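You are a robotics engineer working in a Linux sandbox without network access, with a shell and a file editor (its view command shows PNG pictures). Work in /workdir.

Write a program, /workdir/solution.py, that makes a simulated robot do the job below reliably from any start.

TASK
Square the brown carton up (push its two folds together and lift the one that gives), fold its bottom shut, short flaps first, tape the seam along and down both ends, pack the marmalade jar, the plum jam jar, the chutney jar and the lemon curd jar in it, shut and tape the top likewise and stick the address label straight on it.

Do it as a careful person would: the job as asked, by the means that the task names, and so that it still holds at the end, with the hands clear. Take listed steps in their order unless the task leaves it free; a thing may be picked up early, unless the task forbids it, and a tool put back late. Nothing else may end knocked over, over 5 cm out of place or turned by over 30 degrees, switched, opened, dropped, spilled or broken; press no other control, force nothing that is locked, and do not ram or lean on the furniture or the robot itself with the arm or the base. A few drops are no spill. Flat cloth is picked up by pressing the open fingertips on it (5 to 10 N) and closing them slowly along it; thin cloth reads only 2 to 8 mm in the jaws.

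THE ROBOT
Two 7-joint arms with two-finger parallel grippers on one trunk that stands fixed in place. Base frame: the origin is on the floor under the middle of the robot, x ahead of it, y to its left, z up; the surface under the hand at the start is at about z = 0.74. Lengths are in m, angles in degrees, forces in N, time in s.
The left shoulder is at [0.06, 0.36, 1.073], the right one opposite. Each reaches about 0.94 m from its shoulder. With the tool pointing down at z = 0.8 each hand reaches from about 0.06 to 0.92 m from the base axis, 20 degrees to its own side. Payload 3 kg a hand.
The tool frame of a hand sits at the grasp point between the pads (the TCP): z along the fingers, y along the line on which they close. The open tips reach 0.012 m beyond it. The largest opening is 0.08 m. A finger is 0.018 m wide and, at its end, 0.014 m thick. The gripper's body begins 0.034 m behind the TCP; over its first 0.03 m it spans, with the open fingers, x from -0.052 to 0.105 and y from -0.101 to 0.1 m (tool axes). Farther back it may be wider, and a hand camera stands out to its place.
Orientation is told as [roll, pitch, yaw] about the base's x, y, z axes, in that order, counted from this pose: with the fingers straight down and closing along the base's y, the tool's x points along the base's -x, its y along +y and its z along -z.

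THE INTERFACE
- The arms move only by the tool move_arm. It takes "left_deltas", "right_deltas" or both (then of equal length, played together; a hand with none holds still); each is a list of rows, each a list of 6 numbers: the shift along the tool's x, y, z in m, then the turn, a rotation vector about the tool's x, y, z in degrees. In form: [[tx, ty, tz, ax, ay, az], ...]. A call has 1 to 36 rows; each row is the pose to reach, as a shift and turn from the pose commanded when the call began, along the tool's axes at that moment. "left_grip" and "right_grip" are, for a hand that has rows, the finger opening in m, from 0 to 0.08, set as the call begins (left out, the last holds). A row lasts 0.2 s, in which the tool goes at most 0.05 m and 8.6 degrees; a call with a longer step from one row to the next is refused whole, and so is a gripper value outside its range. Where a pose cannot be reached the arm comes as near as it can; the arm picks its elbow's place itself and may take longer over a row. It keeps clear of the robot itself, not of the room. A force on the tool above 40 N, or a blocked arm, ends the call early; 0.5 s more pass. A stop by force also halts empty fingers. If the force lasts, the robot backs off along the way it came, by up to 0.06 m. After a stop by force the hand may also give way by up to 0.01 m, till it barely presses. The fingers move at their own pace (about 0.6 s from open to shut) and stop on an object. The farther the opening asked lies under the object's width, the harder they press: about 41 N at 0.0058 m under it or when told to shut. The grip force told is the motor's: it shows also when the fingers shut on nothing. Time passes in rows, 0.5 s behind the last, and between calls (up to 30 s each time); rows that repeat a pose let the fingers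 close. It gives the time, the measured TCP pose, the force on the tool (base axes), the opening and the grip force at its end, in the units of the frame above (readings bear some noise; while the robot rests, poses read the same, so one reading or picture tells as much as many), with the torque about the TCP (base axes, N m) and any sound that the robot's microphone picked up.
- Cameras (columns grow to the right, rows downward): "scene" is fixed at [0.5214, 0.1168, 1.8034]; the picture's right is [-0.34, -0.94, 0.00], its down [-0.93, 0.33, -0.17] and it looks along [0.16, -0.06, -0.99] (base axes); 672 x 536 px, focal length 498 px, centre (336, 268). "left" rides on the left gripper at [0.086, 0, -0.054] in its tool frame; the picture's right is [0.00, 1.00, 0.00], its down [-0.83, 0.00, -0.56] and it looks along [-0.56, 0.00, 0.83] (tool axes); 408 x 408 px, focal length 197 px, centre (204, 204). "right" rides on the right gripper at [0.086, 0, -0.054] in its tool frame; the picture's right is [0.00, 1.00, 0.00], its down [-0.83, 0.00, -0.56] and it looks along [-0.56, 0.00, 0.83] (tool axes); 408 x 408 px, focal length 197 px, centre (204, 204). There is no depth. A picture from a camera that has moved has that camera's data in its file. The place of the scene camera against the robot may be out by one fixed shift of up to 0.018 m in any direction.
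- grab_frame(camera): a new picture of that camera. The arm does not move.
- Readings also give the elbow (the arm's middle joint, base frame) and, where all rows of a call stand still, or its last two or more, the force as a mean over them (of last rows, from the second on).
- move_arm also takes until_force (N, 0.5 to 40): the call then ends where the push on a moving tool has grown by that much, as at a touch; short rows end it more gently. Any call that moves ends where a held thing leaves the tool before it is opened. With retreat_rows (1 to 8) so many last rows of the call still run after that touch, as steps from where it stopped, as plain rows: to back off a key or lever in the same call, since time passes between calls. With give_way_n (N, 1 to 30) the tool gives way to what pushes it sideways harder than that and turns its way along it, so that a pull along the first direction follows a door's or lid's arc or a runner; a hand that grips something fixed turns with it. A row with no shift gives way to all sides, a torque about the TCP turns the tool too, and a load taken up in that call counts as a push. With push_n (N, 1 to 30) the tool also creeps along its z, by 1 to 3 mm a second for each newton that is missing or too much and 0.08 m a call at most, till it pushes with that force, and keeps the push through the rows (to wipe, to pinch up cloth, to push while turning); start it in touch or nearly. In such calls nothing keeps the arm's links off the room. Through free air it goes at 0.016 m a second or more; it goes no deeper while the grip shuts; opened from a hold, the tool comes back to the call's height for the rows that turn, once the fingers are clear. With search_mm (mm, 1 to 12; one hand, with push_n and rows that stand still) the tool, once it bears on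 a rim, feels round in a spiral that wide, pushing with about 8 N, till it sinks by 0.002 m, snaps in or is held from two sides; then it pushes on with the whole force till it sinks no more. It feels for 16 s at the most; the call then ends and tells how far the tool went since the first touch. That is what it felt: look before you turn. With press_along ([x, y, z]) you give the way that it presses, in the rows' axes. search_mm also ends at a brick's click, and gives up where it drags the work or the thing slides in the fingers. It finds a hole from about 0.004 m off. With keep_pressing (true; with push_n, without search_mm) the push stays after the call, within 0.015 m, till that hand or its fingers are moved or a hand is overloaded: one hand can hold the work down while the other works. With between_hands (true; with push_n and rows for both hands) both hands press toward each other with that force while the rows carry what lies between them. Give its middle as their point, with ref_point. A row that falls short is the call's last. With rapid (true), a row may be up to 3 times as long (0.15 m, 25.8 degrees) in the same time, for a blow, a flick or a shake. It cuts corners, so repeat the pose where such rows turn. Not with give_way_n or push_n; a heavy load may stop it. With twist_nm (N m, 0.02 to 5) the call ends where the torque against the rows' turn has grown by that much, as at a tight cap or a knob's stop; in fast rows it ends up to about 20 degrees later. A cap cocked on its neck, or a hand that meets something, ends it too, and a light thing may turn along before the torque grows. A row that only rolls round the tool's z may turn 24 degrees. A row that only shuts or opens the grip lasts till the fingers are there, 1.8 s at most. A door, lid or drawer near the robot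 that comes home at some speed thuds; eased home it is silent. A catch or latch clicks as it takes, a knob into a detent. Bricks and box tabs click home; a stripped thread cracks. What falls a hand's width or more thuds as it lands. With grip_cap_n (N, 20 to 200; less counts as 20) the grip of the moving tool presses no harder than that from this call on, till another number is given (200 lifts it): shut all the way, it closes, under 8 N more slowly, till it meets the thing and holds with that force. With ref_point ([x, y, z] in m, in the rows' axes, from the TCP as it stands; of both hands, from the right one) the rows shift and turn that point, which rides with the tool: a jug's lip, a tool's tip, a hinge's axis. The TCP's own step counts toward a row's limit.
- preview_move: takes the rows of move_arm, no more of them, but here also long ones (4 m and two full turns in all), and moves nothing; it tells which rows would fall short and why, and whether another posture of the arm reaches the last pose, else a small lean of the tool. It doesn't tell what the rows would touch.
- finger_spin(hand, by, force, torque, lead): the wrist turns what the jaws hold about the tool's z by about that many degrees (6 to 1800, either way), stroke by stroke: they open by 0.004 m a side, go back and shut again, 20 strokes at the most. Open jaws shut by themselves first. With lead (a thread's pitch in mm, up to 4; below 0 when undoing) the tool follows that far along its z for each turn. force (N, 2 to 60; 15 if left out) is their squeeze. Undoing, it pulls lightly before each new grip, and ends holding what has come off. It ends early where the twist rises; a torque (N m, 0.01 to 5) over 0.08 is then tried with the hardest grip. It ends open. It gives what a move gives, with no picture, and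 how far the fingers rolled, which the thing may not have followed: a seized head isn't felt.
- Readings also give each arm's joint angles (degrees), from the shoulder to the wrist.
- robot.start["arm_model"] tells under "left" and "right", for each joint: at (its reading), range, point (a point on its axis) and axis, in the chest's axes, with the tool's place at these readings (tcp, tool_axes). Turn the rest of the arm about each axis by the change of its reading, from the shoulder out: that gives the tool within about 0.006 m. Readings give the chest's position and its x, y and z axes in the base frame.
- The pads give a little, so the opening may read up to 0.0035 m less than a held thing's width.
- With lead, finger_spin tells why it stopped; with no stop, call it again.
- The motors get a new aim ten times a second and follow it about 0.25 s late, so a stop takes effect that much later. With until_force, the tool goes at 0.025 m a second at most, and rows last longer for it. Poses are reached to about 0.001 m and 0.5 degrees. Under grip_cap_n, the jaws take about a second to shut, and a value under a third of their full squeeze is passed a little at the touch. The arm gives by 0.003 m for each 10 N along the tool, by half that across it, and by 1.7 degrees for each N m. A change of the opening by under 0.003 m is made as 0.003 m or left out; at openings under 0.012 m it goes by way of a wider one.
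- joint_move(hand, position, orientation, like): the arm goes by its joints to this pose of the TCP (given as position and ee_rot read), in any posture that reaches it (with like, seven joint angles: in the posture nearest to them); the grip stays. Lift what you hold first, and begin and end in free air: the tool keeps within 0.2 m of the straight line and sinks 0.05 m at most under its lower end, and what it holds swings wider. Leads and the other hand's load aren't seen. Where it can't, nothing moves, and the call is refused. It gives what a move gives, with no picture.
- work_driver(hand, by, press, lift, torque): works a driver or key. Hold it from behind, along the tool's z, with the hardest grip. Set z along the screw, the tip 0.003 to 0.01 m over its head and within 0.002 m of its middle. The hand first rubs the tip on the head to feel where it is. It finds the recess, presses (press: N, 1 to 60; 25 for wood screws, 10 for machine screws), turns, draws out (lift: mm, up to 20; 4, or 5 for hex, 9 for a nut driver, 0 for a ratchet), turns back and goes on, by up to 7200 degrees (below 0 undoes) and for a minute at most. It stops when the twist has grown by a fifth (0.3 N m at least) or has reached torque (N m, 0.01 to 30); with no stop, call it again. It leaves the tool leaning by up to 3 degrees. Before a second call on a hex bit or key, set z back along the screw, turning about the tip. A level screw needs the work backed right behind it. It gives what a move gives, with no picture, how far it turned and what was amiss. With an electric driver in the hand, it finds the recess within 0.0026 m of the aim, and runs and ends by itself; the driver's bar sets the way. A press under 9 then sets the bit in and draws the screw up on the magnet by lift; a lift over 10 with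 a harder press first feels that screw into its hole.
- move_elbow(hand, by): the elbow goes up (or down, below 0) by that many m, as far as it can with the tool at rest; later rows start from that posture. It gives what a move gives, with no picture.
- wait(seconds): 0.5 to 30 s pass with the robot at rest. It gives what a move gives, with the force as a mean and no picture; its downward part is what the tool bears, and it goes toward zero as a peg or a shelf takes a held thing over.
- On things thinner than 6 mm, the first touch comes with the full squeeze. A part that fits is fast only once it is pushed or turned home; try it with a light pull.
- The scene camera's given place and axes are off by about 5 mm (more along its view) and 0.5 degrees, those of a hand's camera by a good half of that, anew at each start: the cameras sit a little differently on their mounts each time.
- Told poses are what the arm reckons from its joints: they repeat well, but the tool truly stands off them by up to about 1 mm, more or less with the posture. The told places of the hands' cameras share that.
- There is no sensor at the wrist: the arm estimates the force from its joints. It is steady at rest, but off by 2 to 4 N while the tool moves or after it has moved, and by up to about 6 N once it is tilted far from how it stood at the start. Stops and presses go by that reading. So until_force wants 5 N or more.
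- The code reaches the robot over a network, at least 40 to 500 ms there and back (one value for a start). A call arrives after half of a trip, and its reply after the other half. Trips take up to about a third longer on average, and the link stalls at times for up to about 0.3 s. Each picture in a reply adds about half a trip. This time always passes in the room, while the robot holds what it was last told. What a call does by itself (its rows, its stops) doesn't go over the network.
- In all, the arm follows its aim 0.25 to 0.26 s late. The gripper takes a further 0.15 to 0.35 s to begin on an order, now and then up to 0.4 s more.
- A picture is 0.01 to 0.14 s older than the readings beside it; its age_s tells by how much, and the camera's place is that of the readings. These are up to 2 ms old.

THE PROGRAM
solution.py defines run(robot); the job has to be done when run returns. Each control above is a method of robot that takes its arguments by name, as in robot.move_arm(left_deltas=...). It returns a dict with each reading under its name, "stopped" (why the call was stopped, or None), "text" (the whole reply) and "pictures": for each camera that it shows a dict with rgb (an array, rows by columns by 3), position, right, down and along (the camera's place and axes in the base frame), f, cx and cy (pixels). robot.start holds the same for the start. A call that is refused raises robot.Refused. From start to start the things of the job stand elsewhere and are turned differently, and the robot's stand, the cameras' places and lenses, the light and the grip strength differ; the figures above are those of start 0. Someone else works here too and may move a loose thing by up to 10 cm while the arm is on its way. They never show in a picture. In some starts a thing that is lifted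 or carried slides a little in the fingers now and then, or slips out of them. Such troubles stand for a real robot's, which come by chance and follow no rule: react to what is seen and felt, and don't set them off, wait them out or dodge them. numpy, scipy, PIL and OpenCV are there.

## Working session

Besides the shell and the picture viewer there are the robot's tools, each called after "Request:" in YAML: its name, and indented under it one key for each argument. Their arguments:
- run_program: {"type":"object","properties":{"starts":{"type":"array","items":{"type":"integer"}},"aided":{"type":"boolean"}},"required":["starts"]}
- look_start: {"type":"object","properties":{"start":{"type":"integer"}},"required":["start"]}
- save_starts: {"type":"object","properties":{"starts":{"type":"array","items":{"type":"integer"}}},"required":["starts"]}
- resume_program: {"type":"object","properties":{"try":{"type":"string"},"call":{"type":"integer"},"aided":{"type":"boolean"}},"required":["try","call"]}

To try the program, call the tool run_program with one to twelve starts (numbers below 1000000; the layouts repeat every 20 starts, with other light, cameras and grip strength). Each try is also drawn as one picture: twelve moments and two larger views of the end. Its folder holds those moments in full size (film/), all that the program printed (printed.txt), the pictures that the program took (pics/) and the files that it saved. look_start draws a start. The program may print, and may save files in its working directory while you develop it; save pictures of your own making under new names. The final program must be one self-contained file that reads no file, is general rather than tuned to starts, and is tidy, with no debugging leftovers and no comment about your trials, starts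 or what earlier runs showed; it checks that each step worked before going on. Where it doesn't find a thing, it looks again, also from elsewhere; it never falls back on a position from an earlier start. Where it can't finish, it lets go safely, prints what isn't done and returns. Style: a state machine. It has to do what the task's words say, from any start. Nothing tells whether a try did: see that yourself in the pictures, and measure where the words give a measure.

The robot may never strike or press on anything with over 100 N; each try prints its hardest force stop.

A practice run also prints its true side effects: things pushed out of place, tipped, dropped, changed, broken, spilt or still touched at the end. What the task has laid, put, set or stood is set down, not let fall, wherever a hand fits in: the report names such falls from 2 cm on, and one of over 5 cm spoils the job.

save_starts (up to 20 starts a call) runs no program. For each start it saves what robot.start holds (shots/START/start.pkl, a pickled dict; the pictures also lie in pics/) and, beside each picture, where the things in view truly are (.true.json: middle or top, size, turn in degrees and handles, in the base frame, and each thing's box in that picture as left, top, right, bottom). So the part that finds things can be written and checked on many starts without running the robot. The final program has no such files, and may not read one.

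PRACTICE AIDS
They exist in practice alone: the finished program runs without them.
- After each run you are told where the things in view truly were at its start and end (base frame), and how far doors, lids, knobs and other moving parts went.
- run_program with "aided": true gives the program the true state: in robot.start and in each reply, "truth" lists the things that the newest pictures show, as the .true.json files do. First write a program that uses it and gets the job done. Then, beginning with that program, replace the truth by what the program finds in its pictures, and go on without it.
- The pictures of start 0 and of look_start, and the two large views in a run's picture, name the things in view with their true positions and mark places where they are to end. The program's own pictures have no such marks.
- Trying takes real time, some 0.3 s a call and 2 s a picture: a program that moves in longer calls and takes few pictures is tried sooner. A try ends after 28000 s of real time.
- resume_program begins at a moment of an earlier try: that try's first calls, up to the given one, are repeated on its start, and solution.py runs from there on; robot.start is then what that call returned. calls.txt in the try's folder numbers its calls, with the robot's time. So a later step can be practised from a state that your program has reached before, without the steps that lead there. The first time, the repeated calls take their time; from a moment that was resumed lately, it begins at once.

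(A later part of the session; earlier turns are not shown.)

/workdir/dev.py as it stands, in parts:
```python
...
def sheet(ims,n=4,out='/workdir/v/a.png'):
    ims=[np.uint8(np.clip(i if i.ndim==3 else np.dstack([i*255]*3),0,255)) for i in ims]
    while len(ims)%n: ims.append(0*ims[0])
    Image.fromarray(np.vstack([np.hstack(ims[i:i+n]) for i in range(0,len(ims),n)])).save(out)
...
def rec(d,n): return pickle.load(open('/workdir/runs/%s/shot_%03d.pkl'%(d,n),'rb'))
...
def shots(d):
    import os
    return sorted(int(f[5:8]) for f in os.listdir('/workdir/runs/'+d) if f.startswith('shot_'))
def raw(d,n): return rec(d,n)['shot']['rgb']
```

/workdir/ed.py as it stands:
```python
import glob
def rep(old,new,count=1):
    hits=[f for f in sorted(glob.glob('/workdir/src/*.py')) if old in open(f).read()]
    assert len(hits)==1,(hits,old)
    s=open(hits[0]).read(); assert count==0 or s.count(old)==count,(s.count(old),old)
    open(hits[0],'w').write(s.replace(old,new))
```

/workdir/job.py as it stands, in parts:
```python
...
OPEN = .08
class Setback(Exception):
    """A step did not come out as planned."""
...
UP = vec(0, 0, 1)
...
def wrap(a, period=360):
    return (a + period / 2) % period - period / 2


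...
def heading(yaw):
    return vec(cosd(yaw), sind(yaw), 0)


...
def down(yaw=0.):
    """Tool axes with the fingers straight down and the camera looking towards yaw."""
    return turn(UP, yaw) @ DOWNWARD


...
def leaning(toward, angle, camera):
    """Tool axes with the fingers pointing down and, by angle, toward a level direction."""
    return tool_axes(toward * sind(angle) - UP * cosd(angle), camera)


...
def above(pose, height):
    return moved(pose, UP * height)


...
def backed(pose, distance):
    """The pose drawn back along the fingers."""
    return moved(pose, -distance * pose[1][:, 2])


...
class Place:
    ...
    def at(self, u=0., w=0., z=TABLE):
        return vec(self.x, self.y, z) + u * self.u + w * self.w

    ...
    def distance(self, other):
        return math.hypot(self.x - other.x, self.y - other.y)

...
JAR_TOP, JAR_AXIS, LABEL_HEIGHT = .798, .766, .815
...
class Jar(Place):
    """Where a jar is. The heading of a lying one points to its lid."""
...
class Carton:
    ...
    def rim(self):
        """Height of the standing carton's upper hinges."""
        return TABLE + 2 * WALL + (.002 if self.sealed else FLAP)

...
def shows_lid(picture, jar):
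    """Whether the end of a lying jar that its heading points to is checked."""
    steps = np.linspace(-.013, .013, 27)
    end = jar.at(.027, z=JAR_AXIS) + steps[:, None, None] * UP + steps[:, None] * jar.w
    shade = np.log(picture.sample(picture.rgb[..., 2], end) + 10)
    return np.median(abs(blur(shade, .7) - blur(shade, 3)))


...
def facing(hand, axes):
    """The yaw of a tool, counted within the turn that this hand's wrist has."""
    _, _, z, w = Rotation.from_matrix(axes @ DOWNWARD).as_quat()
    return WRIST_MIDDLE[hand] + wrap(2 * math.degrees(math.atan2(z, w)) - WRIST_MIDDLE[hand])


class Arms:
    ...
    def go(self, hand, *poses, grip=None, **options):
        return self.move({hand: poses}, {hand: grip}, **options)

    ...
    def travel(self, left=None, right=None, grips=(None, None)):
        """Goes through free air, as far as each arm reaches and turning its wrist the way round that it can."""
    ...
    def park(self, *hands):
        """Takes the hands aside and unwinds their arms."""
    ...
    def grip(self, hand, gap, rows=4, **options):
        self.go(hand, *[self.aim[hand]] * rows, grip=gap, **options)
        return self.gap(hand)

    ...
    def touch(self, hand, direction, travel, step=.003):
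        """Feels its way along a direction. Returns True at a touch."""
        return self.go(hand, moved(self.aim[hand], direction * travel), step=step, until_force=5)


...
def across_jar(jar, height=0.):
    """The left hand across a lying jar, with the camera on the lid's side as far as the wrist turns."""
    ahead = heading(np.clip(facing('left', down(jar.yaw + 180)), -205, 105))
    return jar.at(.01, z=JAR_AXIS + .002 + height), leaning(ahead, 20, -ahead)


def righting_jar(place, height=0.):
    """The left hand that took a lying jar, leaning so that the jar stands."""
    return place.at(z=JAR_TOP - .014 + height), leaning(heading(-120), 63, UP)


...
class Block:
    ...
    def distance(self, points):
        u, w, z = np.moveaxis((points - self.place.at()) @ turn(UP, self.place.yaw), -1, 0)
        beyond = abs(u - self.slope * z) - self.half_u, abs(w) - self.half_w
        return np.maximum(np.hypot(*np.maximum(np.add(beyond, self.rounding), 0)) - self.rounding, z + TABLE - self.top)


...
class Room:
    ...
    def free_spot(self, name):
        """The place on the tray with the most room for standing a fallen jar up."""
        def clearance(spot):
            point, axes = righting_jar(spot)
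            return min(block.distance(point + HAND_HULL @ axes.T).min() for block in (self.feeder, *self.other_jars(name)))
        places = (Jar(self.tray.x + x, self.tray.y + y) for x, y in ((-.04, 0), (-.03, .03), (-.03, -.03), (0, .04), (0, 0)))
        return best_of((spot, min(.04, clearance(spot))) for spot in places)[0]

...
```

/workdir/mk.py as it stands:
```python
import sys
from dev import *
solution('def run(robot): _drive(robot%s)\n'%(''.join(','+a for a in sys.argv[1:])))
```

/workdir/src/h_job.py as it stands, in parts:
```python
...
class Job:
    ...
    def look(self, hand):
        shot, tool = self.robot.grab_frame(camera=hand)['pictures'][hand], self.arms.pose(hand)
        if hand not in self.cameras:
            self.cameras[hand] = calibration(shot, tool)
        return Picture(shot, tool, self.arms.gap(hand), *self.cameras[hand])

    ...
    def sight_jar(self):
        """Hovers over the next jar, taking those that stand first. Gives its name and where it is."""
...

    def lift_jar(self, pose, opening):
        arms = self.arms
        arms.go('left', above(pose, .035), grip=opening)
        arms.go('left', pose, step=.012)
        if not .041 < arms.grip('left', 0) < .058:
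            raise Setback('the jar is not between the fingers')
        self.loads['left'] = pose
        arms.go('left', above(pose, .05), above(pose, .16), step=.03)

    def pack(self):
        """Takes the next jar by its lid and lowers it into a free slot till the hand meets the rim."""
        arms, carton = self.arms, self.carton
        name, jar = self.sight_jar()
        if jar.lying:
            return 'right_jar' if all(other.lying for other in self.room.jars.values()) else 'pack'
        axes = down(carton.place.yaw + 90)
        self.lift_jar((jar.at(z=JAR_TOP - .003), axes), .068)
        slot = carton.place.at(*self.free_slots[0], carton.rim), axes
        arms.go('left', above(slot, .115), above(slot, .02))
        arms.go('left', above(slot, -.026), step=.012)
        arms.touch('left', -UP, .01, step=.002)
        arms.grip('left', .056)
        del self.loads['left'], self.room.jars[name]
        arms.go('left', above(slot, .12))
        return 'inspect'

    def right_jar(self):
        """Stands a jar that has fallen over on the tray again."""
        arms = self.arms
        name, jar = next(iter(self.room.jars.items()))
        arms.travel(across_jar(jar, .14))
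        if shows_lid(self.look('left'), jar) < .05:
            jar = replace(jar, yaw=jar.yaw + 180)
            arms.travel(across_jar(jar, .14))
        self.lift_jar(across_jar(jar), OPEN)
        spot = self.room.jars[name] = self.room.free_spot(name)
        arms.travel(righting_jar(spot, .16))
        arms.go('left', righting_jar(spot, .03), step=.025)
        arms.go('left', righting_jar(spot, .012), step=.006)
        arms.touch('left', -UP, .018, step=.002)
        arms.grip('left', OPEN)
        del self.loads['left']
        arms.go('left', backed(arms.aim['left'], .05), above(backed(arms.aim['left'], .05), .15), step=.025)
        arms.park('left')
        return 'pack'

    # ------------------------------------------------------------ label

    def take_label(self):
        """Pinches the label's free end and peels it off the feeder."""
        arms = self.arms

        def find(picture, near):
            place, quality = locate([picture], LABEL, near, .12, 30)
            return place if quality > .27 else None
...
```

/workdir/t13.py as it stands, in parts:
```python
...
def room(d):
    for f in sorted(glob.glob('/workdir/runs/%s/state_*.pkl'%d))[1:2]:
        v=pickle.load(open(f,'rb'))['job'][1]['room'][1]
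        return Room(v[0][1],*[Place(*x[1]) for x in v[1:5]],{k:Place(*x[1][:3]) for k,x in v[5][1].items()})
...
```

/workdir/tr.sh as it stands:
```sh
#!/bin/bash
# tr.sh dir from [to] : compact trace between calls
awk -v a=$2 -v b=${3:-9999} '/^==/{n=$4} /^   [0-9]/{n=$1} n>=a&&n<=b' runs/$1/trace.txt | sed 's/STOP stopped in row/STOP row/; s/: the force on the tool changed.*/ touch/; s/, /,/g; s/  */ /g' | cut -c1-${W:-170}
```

Request:
resume_program:
  try: "065_start10"
  call: 216
  aided: true

```text
start 10: the program crashed; ended at 523 s after 0 calls; force stops 0; side effects: parcel chutney was dropped, not set down; chutney jar was let fall 6 cm into its place; picture: runs/071_start10/film.png
truly, at the start (base frame, m): marmalade jar middle [0.33, 0.054, 0.771], turned -16.0 degrees; brown carton inside top [0.425, -0.153, 0.818], turned -109.0 degrees; plum jam jar middle [0.412, 0.049, 0.771], turned -7.0 degrees; chutney jar middle [0.335, 0.136, 0.771], turned 2.0 degrees; lemon curd jar middle [0.417, 0.13, 0.771], turned 11.0 degrees; address label middle [0.534, 0.095, 0.815], turned -87.0 degrees; label feeder middle [0.56, 0.096, 0.777], turned -87.0 degrees; brown carton back top flap middle [0.502, -0.338, 0.751], turned to 0.0 degrees (shut 90.0, open 0.0); carton leaflet middle [0.767, -0.27, 0.873], turned -104.0 degrees; brown carton back wall middle [0.418, -0.309, 0.751], turned to 178.0 degrees (shut 90.0, open 0.0); brown carton front top flap middle [0.551, -0.196, 0.742], turned to 0.0 degrees (shut 90.0, open 0.0); brown carton left top flap middle [0.557, -0.167, 0.748], turned to 0.0 degrees (shut 90.0, open 0.0); brown carton left wall middle [0.477, -0.139, 0.748], turned to 2.0 degrees (shut 90.0, open 0.0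); brown carton back bottom flap middle [0.334, -0.28, 0.751], turned to 0.0 degrees (shut 90.0, open 0.0); red tape gun middle [0.442, -0.535, 0.769], turned 17.0 degrees; brown carton front bottom flap middle [0.383, -0.138, 0.742], turned to 0.0 degrees (shut 90.0, open 0.0)
truly, at the end (base frame, m): brown carton middle [0.377, -0.196, 0.792], turned 64.0 degrees; marmalade jar middle [0.399, -0.249, 0.774], turned -15.0 degrees; brown carton inside top [0.446, -0.23, 0.748], turned 64.0 degrees; plum jam jar middle [0.459, -0.278, 0.774], turned -7.0 degrees; chutney jar middle [0.383, 0.16, 0.771], turned 104.0 degrees; lemon curd jar middle [0.419, 0.129, 0.771], turned 11.0 degrees; address label middle [0.534, 0.095, 0.815], turned -87.0 degrees; brown carton left top flap middle [0.385, -0.356, 0.851], turned to -71.6 degrees (shut 90.0, open 0.0); red tape gun middle [0.445, -0.532, 0.769], turned 17.0 degrees; label feeder middle [0.56, 0.096, 0.777], turned -87.0 degrees; brown carton right top flap middle [0.509, -0.098, 0.852], turned to -70.7 degrees (shut 90.0, open 0.0); red tray middle [0.374, 0.092, 0.746], turned -4.0 degrees; brown carton back top flap middle [0.549, -0.274, 0.857], turned to -67.9 degrees (shut 90.0, open 0.0); brown carton left wall middle [0.4, -0.323, 0.792], turned to 87.4 degrees (shut 90.0, open 0.0); brown carton right wall middle [0.495, -0.131, 0.792], turned to 87.4 degrees (shut 90.0, open 0.0); yellow tea towel middle [0.588, -0.787, 0.768], its own corners [[0.585, -0.83, 0.741], [0.556, -0.908, 0.741], [0.638, -0.792, 0.741], [0.634, -0.653, 0.741]], 19% lying open
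truly, parts that move: brown carton back top flap turns from 90 (shut) to 0 (open) degrees: 0 at the start, -132.5 to 6.4 on the way, -67.9 at the end; brown carton back wall turns from 90 (shut) to 0 (open) degrees: 178 at the start, 76.4 to 178 on the way, 92.6 at the end; brown carton front top flap turns from 90 (shut) to 0 (open) degrees: 0 at the start, -136.3 to 3.9 on the way, -70 at the end; brown carton left top flap turns from 90 (shut) to 0 (open) degrees: 0 at the start, -139.1 to 0 on the way, -71.6 at the end; brown carton left wall turns from 90 (shut) to 0 (open) degrees: 2 at the start, 2 to 103.6 on the way, 87.4 at the end; brown carton back bottom flap turns from 90 (shut) to 0 (open) degrees: 0 at the start, -14.4 to 90.3 on the way, 90.2 at the end; brown carton front bottom flap turns from 90 (shut) to 0 (open) degrees: 0 at the start, -1.4 to 90.3 on the way, 90.2 at the end; brown carton left bottom flap turns from 90 (shut) to 0 (open) degrees: 0 at the start, 0 to 163.8 on the way, 89.9 at the end
Traceback (most recent call last):
  File "solution.py", line 1773, in run
    def run(robot): _drive(robot,setbacks=5,resume=('065_start10',216),until=lambda n,j:n=='fold_short')
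                    ~~~~~~^^^^^^^^^^^^^^^^^^^^^^^^^^^^^^^^^^^^^^^^^^^^^^^^^^^^^^^^^^^^^^^^^^^^^^^^^^^^^^
  File "solution.py", line 1768, in _drive
    if not(snap and name=='survey'): watch(name)
                                     ~~~~~^^^^^^
  File "solution.py", line 1755, in watch
    f=getattr(job,name)
AttributeError: 'Job' object has no attribute 'right_gun'. Did you mean: 'right_jar'?
```

```bash
cd /workdir; sed -i "s/if not(snap and name=='survey'): watch(name)/if not(snap and name=='survey') and hasattr(job,name): watch(name)/" spy.py; python3 mk.py setbacks=5 "resume=('065_start10',216)" "until=lambda n,j:n=='fold_short'"; python3 -c "import solution"
```

```text
(no output)
```

Request:
resume_program:
  try: "065_start10"
  call: 216
  aided: true

```text
start 10: the program ran to its end; ended at 714 s after 103 calls; force stops 4, the hardest at 59 N; side effects: parcel label is still touched; chutney jar was let fall 2 cm into its place; picture: runs/072_start10/film.png
truly, at the start (base frame, m): marmalade jar middle [0.33, 0.054, 0.771], turned -16.0 degrees; brown carton inside top [0.425, -0.153, 0.818], turned -109.0 degrees; plum jam jar middle [0.412, 0.049, 0.771], turned -7.0 degrees; chutney jar middle [0.335, 0.136, 0.771], turned 2.0 degrees; lemon curd jar middle [0.417, 0.13, 0.771], turned 11.0 degrees; address label middle [0.534, 0.095, 0.815], turned -87.0 degrees; label feeder middle [0.56, 0.096, 0.777], turned -87.0 degrees; brown carton back top flap middle [0.502, -0.338, 0.751], turned to 0.0 degrees (shut 90.0, open 0.0); carton leaflet middle [0.767, -0.27, 0.873], turned -104.0 degrees; brown carton back wall middle [0.418, -0.309, 0.751], turned to 178.0 degrees (shut 90.0, open 0.0); brown carton front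 top flap middle [0.551, -0.196, 0.742], turned to 0.0 degrees (shut 90.0, open 0.0); brown carton left top flap middle [0.557, -0.167, 0.748], turned to 0.0 degrees (shut 90.0, open 0.0); brown carton left wall middle [0.477, -0.139, 0.748], turned to 2.0 degrees (shut 90.0, open 0.0); brown carton back bottom flap middle [0.334, -0.28, 0.751], turned to 0.0 degrees (shut 90.0, open 0.0); red tape gun middle [0.442, -0.535, 0.769], turned 17.0 degrees; brown carton front bottom flap middle [0.383, -0.138, 0.742], turned to 0.0 degrees (shut 90.0, open 0.0)
truly, at the end (base frame, m): brown carton middle [0.377, -0.196, 0.792], turned 64.0 degrees; marmalade jar middle [0.399, -0.249, 0.774], turned -15.0 degrees; brown carton inside top [0.446, -0.23, 0.748], turned 64.0 degrees; plum jam jar middle [0.459, -0.278, 0.774], turned -7.0 degrees; chutney jar middle [0.421, 0.122, 0.768], turned 135.0 degrees; lemon curd jar middle [0.434, -0.174, 0.774], turned 8.0 degrees; address label middle [0.535, 0.095, 0.815], turned -87.0 degrees; red tray middle [0.374, 0.093, 0.746], turned -4.0 degrees; label feeder middle [0.561, 0.096, 0.777], turned -87.0 degrees; brown carton right top flap middle [0.509, -0.098, 0.852], turned to -70.8 degrees (shut 90.0, open 0.0); brown carton right wall middle [0.495, -0.131, 0.792], turned to 87.4 degrees (shut 90.0, open 0.0); brown carton right bottom flap middle [0.479, -0.166, 0.746], turned to 89.9 degrees (shut 90.0, open 0.0); brown carton front top flap middle [0.345, -0.18, 0.856], turned to -70.0 degrees (shut 90.0, open 0.0); brown carton left top flap middle [0.385, -0.356, 0.851], turned to -71.6 degrees (shut 90.0, open 0.0); red tape gun middle [0.445, -0.532, 0.769], turned 17.0 degrees; brown carton front bottom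 flap middle [0.411, -0.213, 0.742], turned to 90.2 degrees (shut 90.0, open 0.0)
truly, parts that move: brown carton back top flap turns from 90 (shut) to 0 (open) degrees: 0 at the start, -67.9 to 0 on the way, -67.9 at the end; brown carton back wall turns from 90 (shut) to 0 (open) degrees: 178 at the start, 92.6 to 178 on the way, 92.6 at the end; brown carton front top flap turns from 90 (shut) to 0 (open) degrees: 0 at the start, -77.5 to 0 on the way, -70 at the end; brown carton left top flap turns from 90 (shut) to 0 (open) degrees: 0 at the start, -71.6 to 0 on the way, -71.6 at the end; brown carton left wall turns from 90 (shut) to 0 (open) degrees: 2 at the start, 2 to 87.4 on the way, 87.4 at the end; brown carton back bottom flap turns from 90 (shut) to 0 (open) degrees: 0 at the start, 0 to 90.2 on the way, 90.2 at the end; brown carton front bottom flap turns from 90 (shut) to 0 (open) degrees: 0 at the start, 0 to 90.2 on the way, 90.2 at the end; brown carton right top flap turns from 90 (shut) to 0 (open) degrees: -70.7 at the start, -88.3 to -70.7 on the way, -70.8 at the end
right_jar: stopped in row 5 (left hand): the held thing left the tool; the commanded pose is now the measured one
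right_jar: stopped in row 3 (left hand): the force on the tool passed its limit at 59 N (the readings are from after the stop); the commanded pose is now the measured one
right_jar: stopped in row 3 (left hand): the force on the tool passed its limit at 45 N (the readings are from after the stop); the commanded pose is now the measured one
right_jar: stopped in row 3 (left hand): the force on the tool passed its limit at 53 N (the readings are from after the stop); the commanded pose is now the measured one
right_jar: stopped in row 3 (left hand): the force on the tool passed its limit at 40 N (the readings are from after the stop); the commanded pose is now the measured one
halted at recover call 319
survey shove square stand fold_short fold_long hold_down take_gun lay_tape turn_round hold_down lay_tape return_gun shove tumble stand spread_long spread_short pack pack pack recover survey pack pack pack right_jar recover pack right_jar recover pack right_jar recover pack right_jar recover pack right_jar recover
```

```bash
cd /workdir; W=190 ./tr.sh 072_start10 216 275; python3 - <<'E'
from dev import *
d='072_start10'; S=[n for n in shots(d) if rec(d,n)['tag'] in('pack','right_jar')]
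print([(n,rec(d,n)['tag']) for n in S]); sheet([raw(d,n) for n in S[:8]],4)
E
```

```text
== inspect call 216 t523
 217 t526.9 m L [0.5,-0.118,1.073] F[-0.7,1.4,0.0] g0.0800 q[36,19,13,94,-4,69,-66] R [0.396,-0.334,1.073] F[-2.0,0.6,-0.3] g0.0800 q[17,-40,-12,154,-8,65,-52] 
 . recognise (0.4484 -0.2262 -115.8) standing sealed skew 90 flaps [-67,-64,-67,-70] q0.188
 true {'bottom_c': [0.4475,-0.227,0.746],'bottom': [None,None,90,90],'top_c': [0.4475,-0.227,0.843],'yaw': -116.6,'top': [-70,-68,-72,-71],'skew': 87} 1.4s
 . locate (0.4004 -0.2462 -115.8) q0.32 0.0s
 . locate (0.4621 -0.2765 -115.8) q0.37 0.0s
 . locate (0.4543 -0.1867 -115.8) q0.02 0.0s
 . locate (0.5046 -0.2036 -115.8) q0.02 0.0s
== pack call 219 t527
 220 t532.5 m L [0.336,0.137,1.001] F[0.8,0.9,-0.5] g0.0800 q[30,-29,10,158,7,51,8] R [0.48,-0.551,1.1] F[-0.5,1.7,-0.4] g0.0800 q[-3,-17,-20,132,-6,65,-19] 
 221 t533.8 m L [0.335,0.137,0.911] F[-0.2,0.2,1.6] g0.0800 q[29,-16,12,164,6,33,9] 
 . locate (0.6098 -0.1602 0.0) q0.22 
 . locate (0.3838 0.1584 53.4) q0.29 LYING
 . locate (0.3842 0.1584 53.8) q0.29 LYING
 223 t538.2 m L [0.384,0.159,0.91] F[0.0,-0.1,-0.3] g0.0800 q[24,-11,8,159,3,33,4] 
 . locate (0.3818 0.1574 51.6) q0.36 LYING
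== pack call 224 t538
 225 t540.6 m L [0.417,0.132,1.001] F[-1.0,2.0,-1.2] g0.0800 q[24,-16,8,147,3,49,4] R [0.48,-0.55,1.1] F[-0.6,1.6,-2.1] g0.0800 q[-3,-17,-20,132,-6,65,-19] 
 226 t542.0 m L [0.416,0.133,0.911] F[-1.6,0.5,2.8] g0.0800 q[24,-5,9,152,1,34,6] 
 . locate (0.4176 0.1282 0.0) q0.46 
 228 t544.6 m L [0.416,0.129,0.83] F[-1.4,0.3,2.0] g0.0678 q[24,9,8,151,-4,20,10] 
 229 t546.0 m L [0.417,0.129,0.795] F[-0.9,0.1,1.1] g0.0678 q[25,16,7,150,-7,14,12] 
 230 t547.9 m L [0.416,0.129,0.795] F[-0.4,0.4,0.7] g0.0454 q[25,16,7,150,-7,14,12] 
 231 t549.9 m L [0.417,0.129,0.955] F[0.3,-0.3,-2.2] g0.0445 q[23,-10,10,149,3,41,5] 
 232 t552.6 m L [0.435,-0.175,0.863] F[-2.1,-0.4,-0.4] g0.0445 q[41,34,15,103,-12,44,36] 
 233 t554.2 m L [0.434,-0.174,0.817] F[-0.3,0.9,1.2] g0.0445 q[42,39,14,103,-13,40,37] 
 234 t556.2 m L [0.434,-0.174,0.808] F[-0.2,1.6,3.1] g0.0445 q[42,40,14,102,-14,40,38] 
 235 t558.1 m L [0.434,-0.174,0.807] F[-0.2,-1.1,3.7] g0.0563 q[42,40,14,102,-14,39,37] 
 236 t559.7 m L [0.435,-0.175,0.963] F[0.2,0.9,-0.2] g0.0563 q[40,25,17,101,-9,55,34] 
== inspect call 236 t560
 237 t562.9 m L [0.5,-0.118,1.072] F[-1.6,-1.8,-2.5] g0.0800 q[22,20,29,94,-10,69,-63] R [0.396,-0.334,1.073] F[-0.2,0.6,-0.6] g0.0800 q[18,-39,-12,154,-8,65,-53] 
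 . recognise (0.4484 -0.2266 -115.8) standing sealed skew 90 flaps [-67,-64,-68,-70] q0.173
 true {'bottom_c': [0.4475,-0.227,0.746],'bottom': [None,None,90,90],'top_c': [0.4475,-0.227,0.843],'yaw': -116.1,'top': [-70,-68,-72,-71],'skew': 87} 1.3s
 . locate (0.4002 -0.2518 -115.8) q0.29 0.0s
 . locate (0.4627 -0.2769 -115.8) q0.36 0.0s
 . locate (0.4345 -0.1753 -115.8) q0.45 0.0s
 . locate (0.4966 -0.2242 -115.8) q0.02 0.0s
== pack call 239 t563
 240 t568.2 m L [0.382,0.158,1.001] F[0.6,-0.9,-0.2] g0.0800 q[12,-26,21,154,12,50,-3] R [0.48,-0.55,1.101] F[-0.3,1.7,0.4] g0.0800 q[-2,-18,-20,132,-7,64,-19] 
 241 t569.5 m L [0.381,0.158,0.91] F[-0.7,0.9,1.2] g0.0800 q[10,-12,24,159,9,33,0] 
 . locate (0.3824 0.1570 52.5) q0.36 LYING
== right_jar call 242 t570
 243 t574.0 m L [0.388,0.165,0.909] F[0.1,-1.7,0.1] g0.0800 q[27,-8,-2,155,30,42,-126] 
 . shows_lid 0.4620459 0.0s
 245 t575.7 m L [0.387,0.166,0.804] F[-0.5,0.3,-0.4] g0.0800 q[28,11,1,152,46,28,-142] 
 246 t577.1 m L [0.39,0.165,0.779] F[-8.1,0.6,26.0] g0.0800 q[25,16,6,152,58,20,-154] 
 247 t579.1 m L [0.39,0.166,0.779] F[-5.5,-0.4,25.9] g0.0458 q[25,16,6,152,58,20,-155] 
 248 t580.7 m L [0.387,0.166,0.882] F[0.7,0.0,-0.4] g0.0109 q[27,-4,-1,155,32,38,-129] STOP row 5 (left hand): the held thing left the tool; the commanded pose is now the measured one
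 SETBACK stopped in row 5 (left hand): the held thing left the tool; the commanded pose is now the measured one
== recover call 248 t581
 249 t582.3 m L [0.387,0.166,0.882] F[-0.2,0.8,-0.3] g0.0000 q[27,-4,-1,155,32,38,-129] 
 250 t583.5 m R [0.48,-0.55,1.1] F[-0.6,0.5,-0.7] g0.0800 q[-2,-17,-20,132,-7,65,-19] 
 251 t585.0 m R [0.48,-0.55,1.13] F[-0.2,0.3,-1.5] g0.0800 q[-2,-18,-20,128,-7,69,-19] 
 252 t586.0 m R [0.48,-0.55,1.15] F[-0.5,0.9,-1.4] g0.0800 q[-2,-19,-20,126,-7,72,-19] 
 253 t587.6 m L [0.387,0.166,0.882] F[-0.4,0.4,0.0] g0.0122 q[27,-4,-1,155,32,38,-129] 
 254 t589.1 m L [0.394,0.174,0.91] F[-0.2,0.4,-0.7] g0.0122 q[25,-8,-2,154,28,43,-127] 
 255 t590.9 m L [0.394,0.174,1.06] F[-0.1,-0.3,-2.1] g0.0122 q[23,-25,-2,146,20,67,-116] 
 256 t595.1 m L [0.45,0.15,1.1] F[-1.2,1.6,0.5] g0.0122 q[-2,-22,28,135,11,65,20] R [0.48,-0.55,1.1] F[-1.0,2.7,-0.7] g0.0800 q[-2,-17,-20,132,-7,65,-19] 
 257 t596.8 j L [0.45,0.15,1.1] F[-0.9,0.2,0.4] g0.0122 q[24,-19,4,135,1,64,27] 
== inspect call 257 t597
 258 t600.8 m L [0.501,-0.118,1.034] F[0.0,0.8,2.7] g0.0797 q[35,20,14,98,-5,63,-66] R [0.396,-0.335,1.034] F[-1.1,2.2,-2.4] g0.0800 q[16,-37,-12,159,-9,58,-53] 
 . recognise (0.4484 -0.2262 -115.8) standing sealed skew 90 flaps [-70,-64,-68,-70] q0.166
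 true {'bottom_c': [0.4475,-0.227,0.746],'bottom': [None,None,90,90],'top_c': [0.4475,-0.227,0.843],'yaw': -116.1,'top': [-70,-68,-72,-71],'skew': 87} 1.4s
 . locate (0.3998 -0.2458 -115.8) q0.32 0.0s
 . locate (0.4619 -0.2765 -115.8) q0.35 0.0s
 . locate (0.4355 -0.1707 -115.8) q0.46 0.0s
 . locate (0.5020 -0.2076 -115.8) q0.02 0.0s
== pack call 260 t601
 261 t606.1 m L [0.382,0.156,1.0] F[-0.3,-1.1,0.3] g0.0797 q[26,-24,6,155,3,49,4] R [0.48,-0.551,1.1] F[-0.7,0.7,-1.9] g0.0800 q[-4,-17,-19,132,-6,65,-20] 
 262 t607.5 m L [0.382,0.157,0.91] F[-0.4,0.1,1.3] g0.0797 q[26,-11,7,159,2,32,5] 
 . locate (0.4210 0.1220 45.1) q0.35 LYING
 . locate (0.4210 0.1220 45.1) q0.35 LYING
 264 t611.8 m L [0.421,0.122,0.91] F[-1.3,0.6,0.6] g0.0797 q[26,-3,8,150,1,33,7] 
 . locate (0.4210 0.1226 45.9) q0.38 LYING
== right_jar call 265 t612
 266 t616.2 m L [0.428,0.129,0.908] F[-1.1,0.1,-0.4] g0.0797 q[27,0,0,145,28,45,-129] 
 . shows_lid 0.41301394 0.0s
 268 t618.0 m L [0.427,0.129,0.807] F[-8.1,2.1,13.2] g0.0787 q[26,16,3,144,39,31,-141] 
 269 t619.2 m L [0.428,0.128,0.803] F[-5.9,1.0,3.9] g0.0790 q[25,16,5,145,43,27,-146] STOP row 3 (left hand): the force on the tool passed its limit at 59 N (the readings are from after the 
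 SETBACK stopped in row 3 (left hand): the force on the tool passed its limit at 59 N (the readings are from after the stop); the commanded pose is now the measured one
== recover call 269 t619
 270 t620.4 m R [0.48,-0.55,1.1] F[-0.9,1.0,-1.0] g0.0800 q[-3,-17,-19,132,-6,65,-20] 
 271 t621.7 m R [0.479,-0.55,1.13] F[0.8,0.7,-1.4] g0.0800 q[-4,-18,-19,128,-6,69,-19] 
 272 t622.7 m R [0.48,-0.55,1.15] F[-0.7,1.5,-1.0] g0.0800 q[-3,-19,-18,126,-6,72,-19] 
 273 t624.3 m L [0.428,0.128,0.803] F[-2.1,-0.2,-1.1] g0.0797 q[25,16,5,145,43,27,-145] 
 274 t625.6 m L [0.434,0.137,0.83] F[-0.9,0.0,0.0] g0.0797 q[24,12,3,145,38,32,-141] 
 275 t628.1 m L [0.438,0.135,1.06] F[0.2,-0.6,-0.6] g0.0797 q[22,-15,1,137,22,64,-122] 
[(222, 'pack'), (224, 'pack'), (227, 'pack'), (242, 'pack'), (244, 'right_jar'), (263, 'pack'), (265, 'pack'), (267, 'right_jar'), (282, 'pack'), (284, 'right_jar'), (299, 'pack'), (301, 'right_jar'), (316, 'pack'), (318, 'right_jar')]
```

View /workdir/v/a.png

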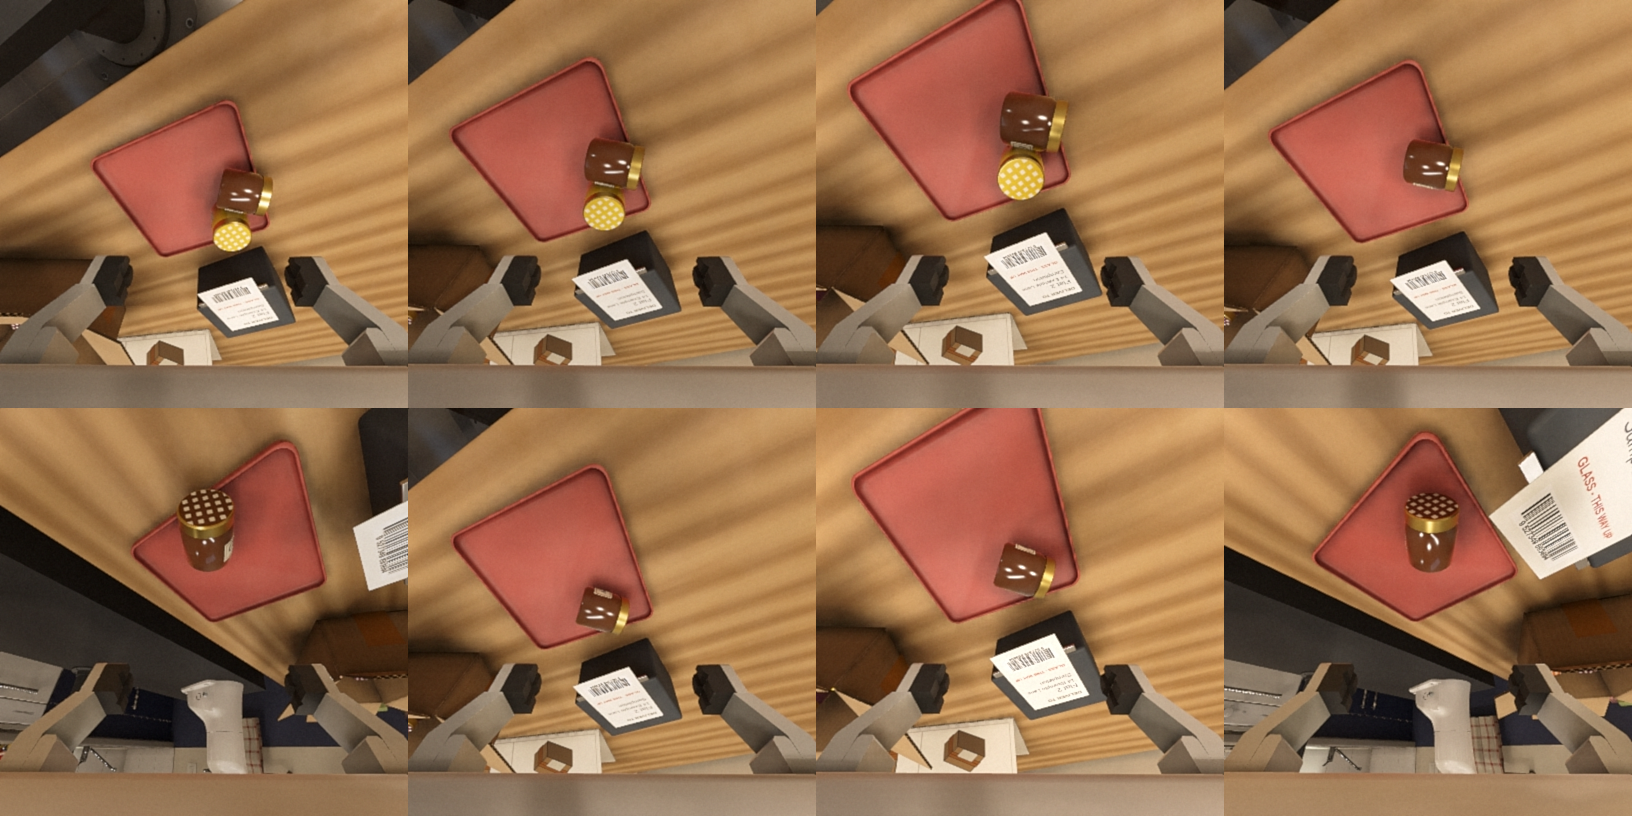

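```bash
cd /workdir
python3 - <<'E'
from ed import rep
s=open('src/h_job.py').read()
a=s.index('    def lift_jar(self'); b=s.index('    # ------------------------------------------------------------ label')
s=s[:a]+'''    def lift_jar(self, pose, opening):
        arms = self.arms
        arms.travel(above(pose, .12))
        arms.go('left', above(pose, .035), grip=opening)
        arms.go('left', pose, step=.012)
        if not .041 < arms.grip('left', 0) < .058:
            raise Setback('the jar is not between the fingers')
        self.loads['left'] = pose
        arms.go('left', above(pose, .05), above(pose, .16), step=.03)

    def lower_jar(self, pose, opening):
        arms = self.arms
        arms.travel(above(pose, .145))
        arms.go('left', above(pose, .05))
        arms.go('left', above(pose, .01), step=.012)
        arms.touch('left', -UP, .016, step=.002)
        arms.grip('left', opening)
        del self.loads['left']
        arms.go('left', backed(arms.aim['left'], .04), above(backed(arms.aim['left'], .04), .11), step=.03)

    def pack(self):
        """Takes the next jar by its lid and lowers it into a free slot till the hand meets the rim."""
        carton = self.carton
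        name, jar = self.sight_jar()
        if jar.lying:
            return 'right_jar' if all(other.lying for other in self.room.jars.values()) else 'pack'
        axes = down(carton.place.yaw + 90)
        self.lift_jar((jar.at(z=JAR_TOP - .003), axes), .068)
        self.lower_jar((carton.place.at(*self.free_slots[0], carton.rim - .031), axes), .056)
        del self.room.jars[name]
        return 'inspect'

    def right_jar(self):
        """Stands a fallen jar up. It is first carried by its ends to where there is room, and turned to suit."""
        name, jar = self.sight_jar()
        if not jar.lying:
            return 'pack'
        spot = self.room.jars[name] = self.room.free_spot(name)
        askew = wrap(jar.yaw - spot.yaw, 180)
        jar, swing = replace(jar, yaw=spot.yaw + askew), -askew
        if jar.distance(spot) < .03 and abs(askew) < 20:
            self.arms.travel(across_jar(jar, .14))
            if shows_lid(self.look('left'), jar) > .05:
                self.lift_jar(across_jar(jar), OPEN)
                self.lower_jar(righting_jar(spot), OPEN)
                self.arms.park('left')
                return 'pack'
            swing += math.copysign(180, askew)
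        yaw = jar.yaw - 180 - math.copysign(90, askew)
        self.lift_jar((jar.at(z=JAR_AXIS + .02), down(yaw)), OPEN)
        self.lower_jar((spot.at(z=JAR_AXIS + .02), down(yaw + swing)), OPEN)
        return 'right_jar'

'''+s[b:]
open('src/h_job.py','w').write(s)
rep('''    """The left hand across a lying jar, with the camera on the lid's side as far as the wrist turns."""
    ahead = heading(np.clip(facing('left', down(jar.yaw + 180)), -205, 105))
    return jar.at(.01, z=JAR_AXIS + .002 + height), leaning(ahead, 20, -ahead)
''','''    """The left hand across a lying jar, leaning over its lid."""
    return jar.at(.01, z=JAR_AXIS + .002 + height), leaning(-jar.u, 20, jar.u)
''')
rep('''def righting_jar(place, height=0.):''','def righting_jar(place):')
rep('place.at(z=JAR_TOP - .014 + height)','place.at(z=JAR_TOP - .014)')
rep('''        places = (Jar(self.tray.x + x, self.tray.y + y) for x, y in ((-.04, 0), (-.03, .03), (-.03, -.03), (0, .04), (0, 0)))
''','''        places = (Jar(self.tray.x + x, self.tray.y + y, 135, True) for x in (-.035, 0) for y in (0, .035, -.035))
''')
E
python3 - <<'E'
import math
from dev import *
for y in (135,134,150,120,45,-40,0,90,-90):
    askew=wrap(y-135,180); jy=135+askew; yaw=jy-180-math.copysign(90,askew); print(y,askew,yaw,yaw-askew,yaw-askew+math.copysign(180,askew))
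E
```

```text
135 0.0 -135.0 -135.0 45.0
134 -1.0 44.0 45.0 -135.0
150 15.0 -120.0 -135.0 45.0
120 -15.0 30.0 45.0 -135.0
45 -90.0 -45.0 45.0 -135.0
-40 5.0 -130.0 -135.0 45.0
0 45.0 -90.0 -135.0 45.0
90 -45.0 0.0 45.0 -135.0
-90 -45.0 0.0 45.0 -135.0
```

```bash
cd /workdir; python3 mk.py setbacks=4 "resume=('065_start10',216)" "until=lambda n,j:n=='fold_short'"; python3 -c "import solution"
```

```text
(no output)
```

Request:
resume_program:
  try: "065_start10"
  call: 216
  aided: true

```text
start 10: the program ran to its end; ended at 661 s after 79 calls; force stops 0; side effects: none; picture: runs/073_start10/film.png
truly, at the start (base frame, m): marmalade jar middle [0.33, 0.054, 0.771], turned -16.0 degrees; brown carton inside top [0.425, -0.153, 0.818], turned -109.0 degrees; plum jam jar middle [0.412, 0.049, 0.771], turned -7.0 degrees; chutney jar middle [0.335, 0.136, 0.771], turned 2.0 degrees; lemon curd jar middle [0.417, 0.13, 0.771], turned 11.0 degrees; address label middle [0.534, 0.095, 0.815], turned -87.0 degrees; label feeder middle [0.56, 0.096, 0.777], turned -87.0 degrees; brown carton back top flap middle [0.502, -0.338, 0.751], turned to 0.0 degrees (shut 90.0, open 0.0); carton leaflet middle [0.767, -0.27, 0.873], turned -104.0 degrees; brown carton back wall middle [0.418, -0.309, 0.751], turned to 178.0 degrees (shut 90.0, open 0.0); brown carton front top flap middle [0.551, -0.196, 0.742], turned to 0.0 degrees (shut 90.0, open 0.0); brown carton left top flap middle [0.557, -0.167, 0.748], turned to 0.0 degrees (shut 90.0, open 0.0); brown carton left wall middle [0.477, -0.139, 0.748], turned to 2.0 degrees (shut 90.0, open 0.0); brown carton back bottom flap middle [0.334, -0.28, 0.751], turned to 0.0 degrees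 (shut 90.0, open 0.0); red tape gun middle [0.442, -0.535, 0.769], turned 17.0 degrees; brown carton front bottom flap middle [0.383, -0.138, 0.742], turned to 0.0 degrees (shut 90.0, open 0.0)
truly, at the end (base frame, m): brown carton middle [0.377, -0.196, 0.792], turned 64.0 degrees; marmalade jar middle [0.399, -0.249, 0.774], turned -15.0 degrees; brown carton inside top [0.446, -0.23, 0.748], turned 64.0 degrees; plum jam jar middle [0.459, -0.278, 0.774], turned -7.0 degrees; chutney jar middle [0.499, -0.204, 0.774], turned -106.0 degrees; lemon curd jar middle [0.436, -0.175, 0.774], turned 11.0 degrees; address label middle [0.534, 0.095, 0.815], turned -87.0 degrees; brown carton right top flap middle [0.509, -0.098, 0.852], turned to -70.8 degrees (shut 90.0, open 0.0); brown carton left top flap middle [0.385, -0.356, 0.851], turned to -71.6 degrees (shut 90.0, open 0.0); brown carton back top flap middle [0.549, -0.274, 0.857], turned to -67.9 degrees (shut 90.0, open 0.0); brown carton front top flap middle [0.345, -0.18, 0.856], turned to -70.0 degrees (shut 90.0, open 0.0); brown carton right wall middle [0.495, -0.131, 0.792], turned to 87.4 degrees (shut 90.0, open 0.0); brown carton left wall middle [0.4, -0.323, 0.792], turned to 87.4 degrees (shut 90.0, open 0.0); brown carton back wall middle [0.518, -0.258, 0.792], turned to 92.6 degrees (shut 90.0, open 0.0); brown carton left bottom flap middle [0.416, -0.288, 0.746], turned to 89.9 degrees (shut 90.0, open 0.0); brown carton right bottom flap middle [0.479, -0.166, 0.746], turned to 89.9 degrees (shut 90.0, open 0.0)
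truly, parts that move: brown carton back top flap turns from 90 (shut) to 0 (open) degrees: 0 at the start, -67.9 to 0 on the way, -67.9 at the end; brown carton back wall turns from 90 (shut) to 0 (open) degrees: 178 at the start, 92.6 to 178 on the way, 92.6 at the end; brown carton front top flap turns from 90 (shut) to 0 (open) degrees: 0 at the start, -78 to 0 on the way, -70 at the end; brown carton left top flap turns from 90 (shut) to 0 (open) degrees: 0 at the start, -71.6 to 0 on the way, -71.6 at the end; brown carton left wall turns from 90 (shut) to 0 (open) degrees: 2 at the start, 2 to 87.4 on the way, 87.4 at the end; brown carton back bottom flap turns from 90 (shut) to 0 (open) degrees: 0 at the start, 0 to 90.2 on the way, 90.2 at the end; brown carton front bottom flap turns from 90 (shut) to 0 (open) degrees: 0 at the start, 0 to 90.2 on the way, 90.2 at the end; brown carton right top flap turns from 90 (shut) to 0 (open) degrees: -70.7 at the start, -89.4 to -70.7 on the way, -70.8 at the end
halted at fold_short call 295
survey shove square stand fold_short fold_long hold_down take_gun lay_tape turn_round hold_down lay_tape return_gun shove tumble stand spread_long spread_short pack pack pack recover survey pack pack pack right_jar right_jar pack fold_short
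```

```bash
cd /workdir; W=130 ./tr.sh 073_start10 240 330 | grep -v "true {"
```

```text
== pack call 241 t566
 242 t570.9 m L [0.381,0.158,1.0] F[-0.2,-0.3,0.1] g0.0800 q[11,-25,21,154,12,51,-3] R [0.48,-0.55,1.1] F[-0.3,0.3,-1.1] g0.0800 q
 243 t572.2 m L [0.381,0.158,0.91] F[-1.8,0.4,0.6] g0.0800 q[10,-12,24,159,9,33,-1] 
 . locate (0.3826 0.1570 53.4) q0.36 LYING
== right_jar call 244 t572
 245 t574.6 m L [0.382,0.157,1.0] F[-0.5,0.0,-1.1] g0.0800 q[12,-25,21,154,12,51,-3] R [0.48,-0.55,1.1] F[-0.7,1.4,-0.5] g0.0800 q
 246 t576.0 m L [0.381,0.158,0.91] F[0.6,0.9,1.5] g0.0800 q[10,-12,24,159,9,33,0] 
 . locate (0.3826 0.1566 53.8) q0.36 LYING
 248 t578.0 m L [0.382,0.157,0.906] F[-0.9,-0.7,0.7] g0.0800 q[11,-11,22,159,8,32,-10] 
 249 t579.1 m L [0.381,0.157,0.822] F[-1.0,1.0,0.4] g0.0800 q[9,6,22,159,-9,16,2] 
 250 t580.5 m L [0.382,0.157,0.787] F[1.4,-0.5,1.0] g0.0800 q[14,14,14,157,-20,10,10] 
 251 t582.5 m L [0.382,0.157,0.787] F[0.7,-0.2,0.8] g0.0563 q[14,14,14,157,-20,10,10] 
 252 t584.5 m L [0.381,0.157,0.947] F[-0.3,-0.2,-3.8] g0.0563 q[10,-18,24,158,11,40,-13] 
 253 t587.6 m L [0.339,0.129,0.932] F[0.6,-0.5,-2.1] g0.0563 q[1,-24,43,161,25,40,66] 
 254 t589.0 m L [0.338,0.129,0.837] F[-0.2,0.8,-0.2] g0.0563 q[-14,1,53,163,-2,17,86] 
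 255 t590.6 m L [0.338,0.129,0.797] F[-0.5,-1.3,-0.7] g0.0563 q[-2,13,34,160,-36,12,110] 
 256 t592.9 m L [0.338,0.129,0.787] F[-1.1,0.1,-0.1] g0.0563 q[8,14,23,159,-34,10,110] STOP row 8 (left hand) touch
 257 t594.9 m L [0.338,0.129,0.787] F[-0.5,0.2,-0.1] g0.0800 q[8,14,24,159,-34,10,110] 
 258 t596.9 m L [0.338,0.13,0.937] F[-0.8,0.1,-2.1] g0.0800 q[4,-24,40,161,24,41,67] 
== right_jar call 258 t597
 259 t599.6 m L [0.339,0.129,1.0] F[-0.8,-0.9,-1.5] g0.0800 q[18,-29,22,157,14,51,3] R [0.48,-0.55,1.1] F[-1.0,0.6,-0.7] g0.0800 q
 260 t601.0 m L [0.338,0.129,0.91] F[-0.2,0.4,0.7] g0.0800 q[16,-16,26,162,13,33,4] 
 . locate (0.3364 0.1302 137.6) q0.37 LYING
 262 t603.5 m L [0.329,0.137,0.908] F[-0.5,-0.6,-0.5] g0.0800 q[28,-18,25,173,50,5,-38] 
 . shows_lid 0.47531652 0.0s
 264 t605.1 m L [0.329,0.138,0.888] F[0.3,-0.3,0.7] g0.0800 q[38,-11,17,171,60,-1,-48] 
 265 t606.9 m L [0.329,0.138,0.803] F[0.8,0.8,1.8] g0.0800 q[71,14,-21,150,147,4,-138] 
 266 t608.3 m L [0.329,0.138,0.768] F[0.3,0.9,0.9] g0.0800 q[73,21,-23,149,150,9,-139] 
 267 t610.5 m L [0.329,0.138,0.768] F[0.8,0.9,0.7] g0.0458 q[73,21,-23,149,150,9,-139] 
 268 t613.2 m L [0.33,0.138,0.928] F[-0.6,0.5,-0.9] g0.0458 q[22,-25,31,174,48,12,-36] 
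 269 t617.1 m L [0.339,0.13,0.929] F[-1.0,0.5,-1.3] g0.0458 q[0,-2,14,154,64,74,28] 
 270 t618.5 m L [0.339,0.129,0.834] F[-0.2,1.8,-0.7] g0.0458 q[1,16,15,150,67,64,17] 
 271 t620.1 m L [0.339,0.129,0.794] F[1.3,1.7,-1.1] g0.0458 q[1,24,14,147,68,61,12] 
 272 t622.5 m L [0.338,0.129,0.782] F[1.0,0.2,0.7] g0.0458 q[1,27,14,146,68,60,11] STOP row 8 (left hand) touch
 273 t624.5 m L [0.338,0.129,0.782] F[0.9,0.3,0.5] g0.0797 q[1,27,14,146,68,60,11] 
 274 t626.4 m L [0.356,0.161,0.911] F[0.6,1.6,-1.6] g0.0797 q[-2,3,11,151,59,74,26] 
 275 t629.6 m L [0.45,0.15,1.1] F[-0.9,0.2,-0.7] g0.0797 q[4,-21,23,135,9,65,21] 
== pack call 275 t630
 276 t631.2 m L [0.339,0.129,1.0] F[1.6,-0.1,1.3] g0.0797 q[16,-30,24,157,15,51,2] R [0.48,-0.55,1.1] F[-1.4,2.0,0.0] g0.0800 q[-2
 277 t632.5 m L [0.339,0.129,0.911] F[-1.0,-0.9,0.2] g0.0797 q[15,-16,28,162,14,33,4] 
 . locate (0.3390 0.1336 0.0) q0.43 
 279 t634.5 m L [0.339,0.134,0.915] F[-0.7,0.1,-1.5] g0.0797 q[15,-18,27,163,14,34,3] 
 280 t635.7 m L [0.339,0.134,0.831] F[-1.3,0.2,0.7] g0.0678 q[8,2,30,163,-4,15,16] 
 281 t637.1 m L [0.339,0.133,0.795] F[-0.4,0.5,-1.4] g0.0678 q[14,11,19,161,-23,9,30] 
 282 t639.0 m L [0.339,0.134,0.795] F[-0.1,0.5,-0.9] g0.0451 q[14,11,19,161,-23,9,30] 
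 283 t641.0 m L [0.338,0.134,0.955] F[-0.5,1.4,-3.3] g0.0451 q[11,-26,30,161,18,43,0] 
 284 t643.8 m L [0.496,-0.204,0.957] F[-2.1,1.4,-1.4] g0.0451 q[28,40,33,83,-23,63,39] 
 285 t645.2 m L [0.496,-0.204,0.862] F[-0.9,-0.3,-1.4] g0.0451 q[28,48,30,86,-28,54,41] 
 286 t646.8 m L [0.496,-0.204,0.822] F[-0.9,-0.1,-0.3] g0.0451 q[30,51,29,85,-29,51,42] 
 287 t649.4 m L [0.496,-0.204,0.807] F[0.2,1.7,2.9] g0.0451 q[30,53,28,84,-30,50,42] 
 288 t651.3 m L [0.496,-0.204,0.807] F[-2.0,-0.6,3.4] g0.0563 q[30,53,28,84,-29,51,42] 
 289 t653.4 m L [0.496,-0.204,0.957] F[-0.5,0.4,0.1] g0.0563 q[26,41,34,84,-24,63,39] 
== inspect call 289 t653
 290 t656.6 m L [0.501,-0.119,1.073] F[-1.4,0.4,-2.0] g0.0800 q[2,28,56,93,-24,72,-54] R [0.396,-0.335,1.073] F[-0.6,0.2,-1.0] g0.
 . recognise (0.4484 -0.2266 -115.8) standing sealed skew 90 flaps [-68,-64,-67,-70] q0.172
 . locate (0.4004 -0.2506 -115.8) q0.32 0.0s
 . locate (0.4619 -0.2773 -115.8) q0.37 0.0s
 . locate (0.4365 -0.1753 -115.8) q0.46 0.0s
 . locate (0.4994 -0.2050 -115.8) q0.35 0.0s
== inspect call 292 t657
 293 t659.9 m L [0.501,-0.118,1.073] F[-1.6,0.6,0.0] g0.0800 q[2,28,56,93,-24,72,-54] R [0.396,-0.335,1.073] F[-0.6,0.2,-0.7] g0.0
 . recognise (0.4484 -0.2262 -115.8) standing sealed skew 90 flaps [-68,-63,-67,-70] q0.171
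== fold_short call 295 t660
```

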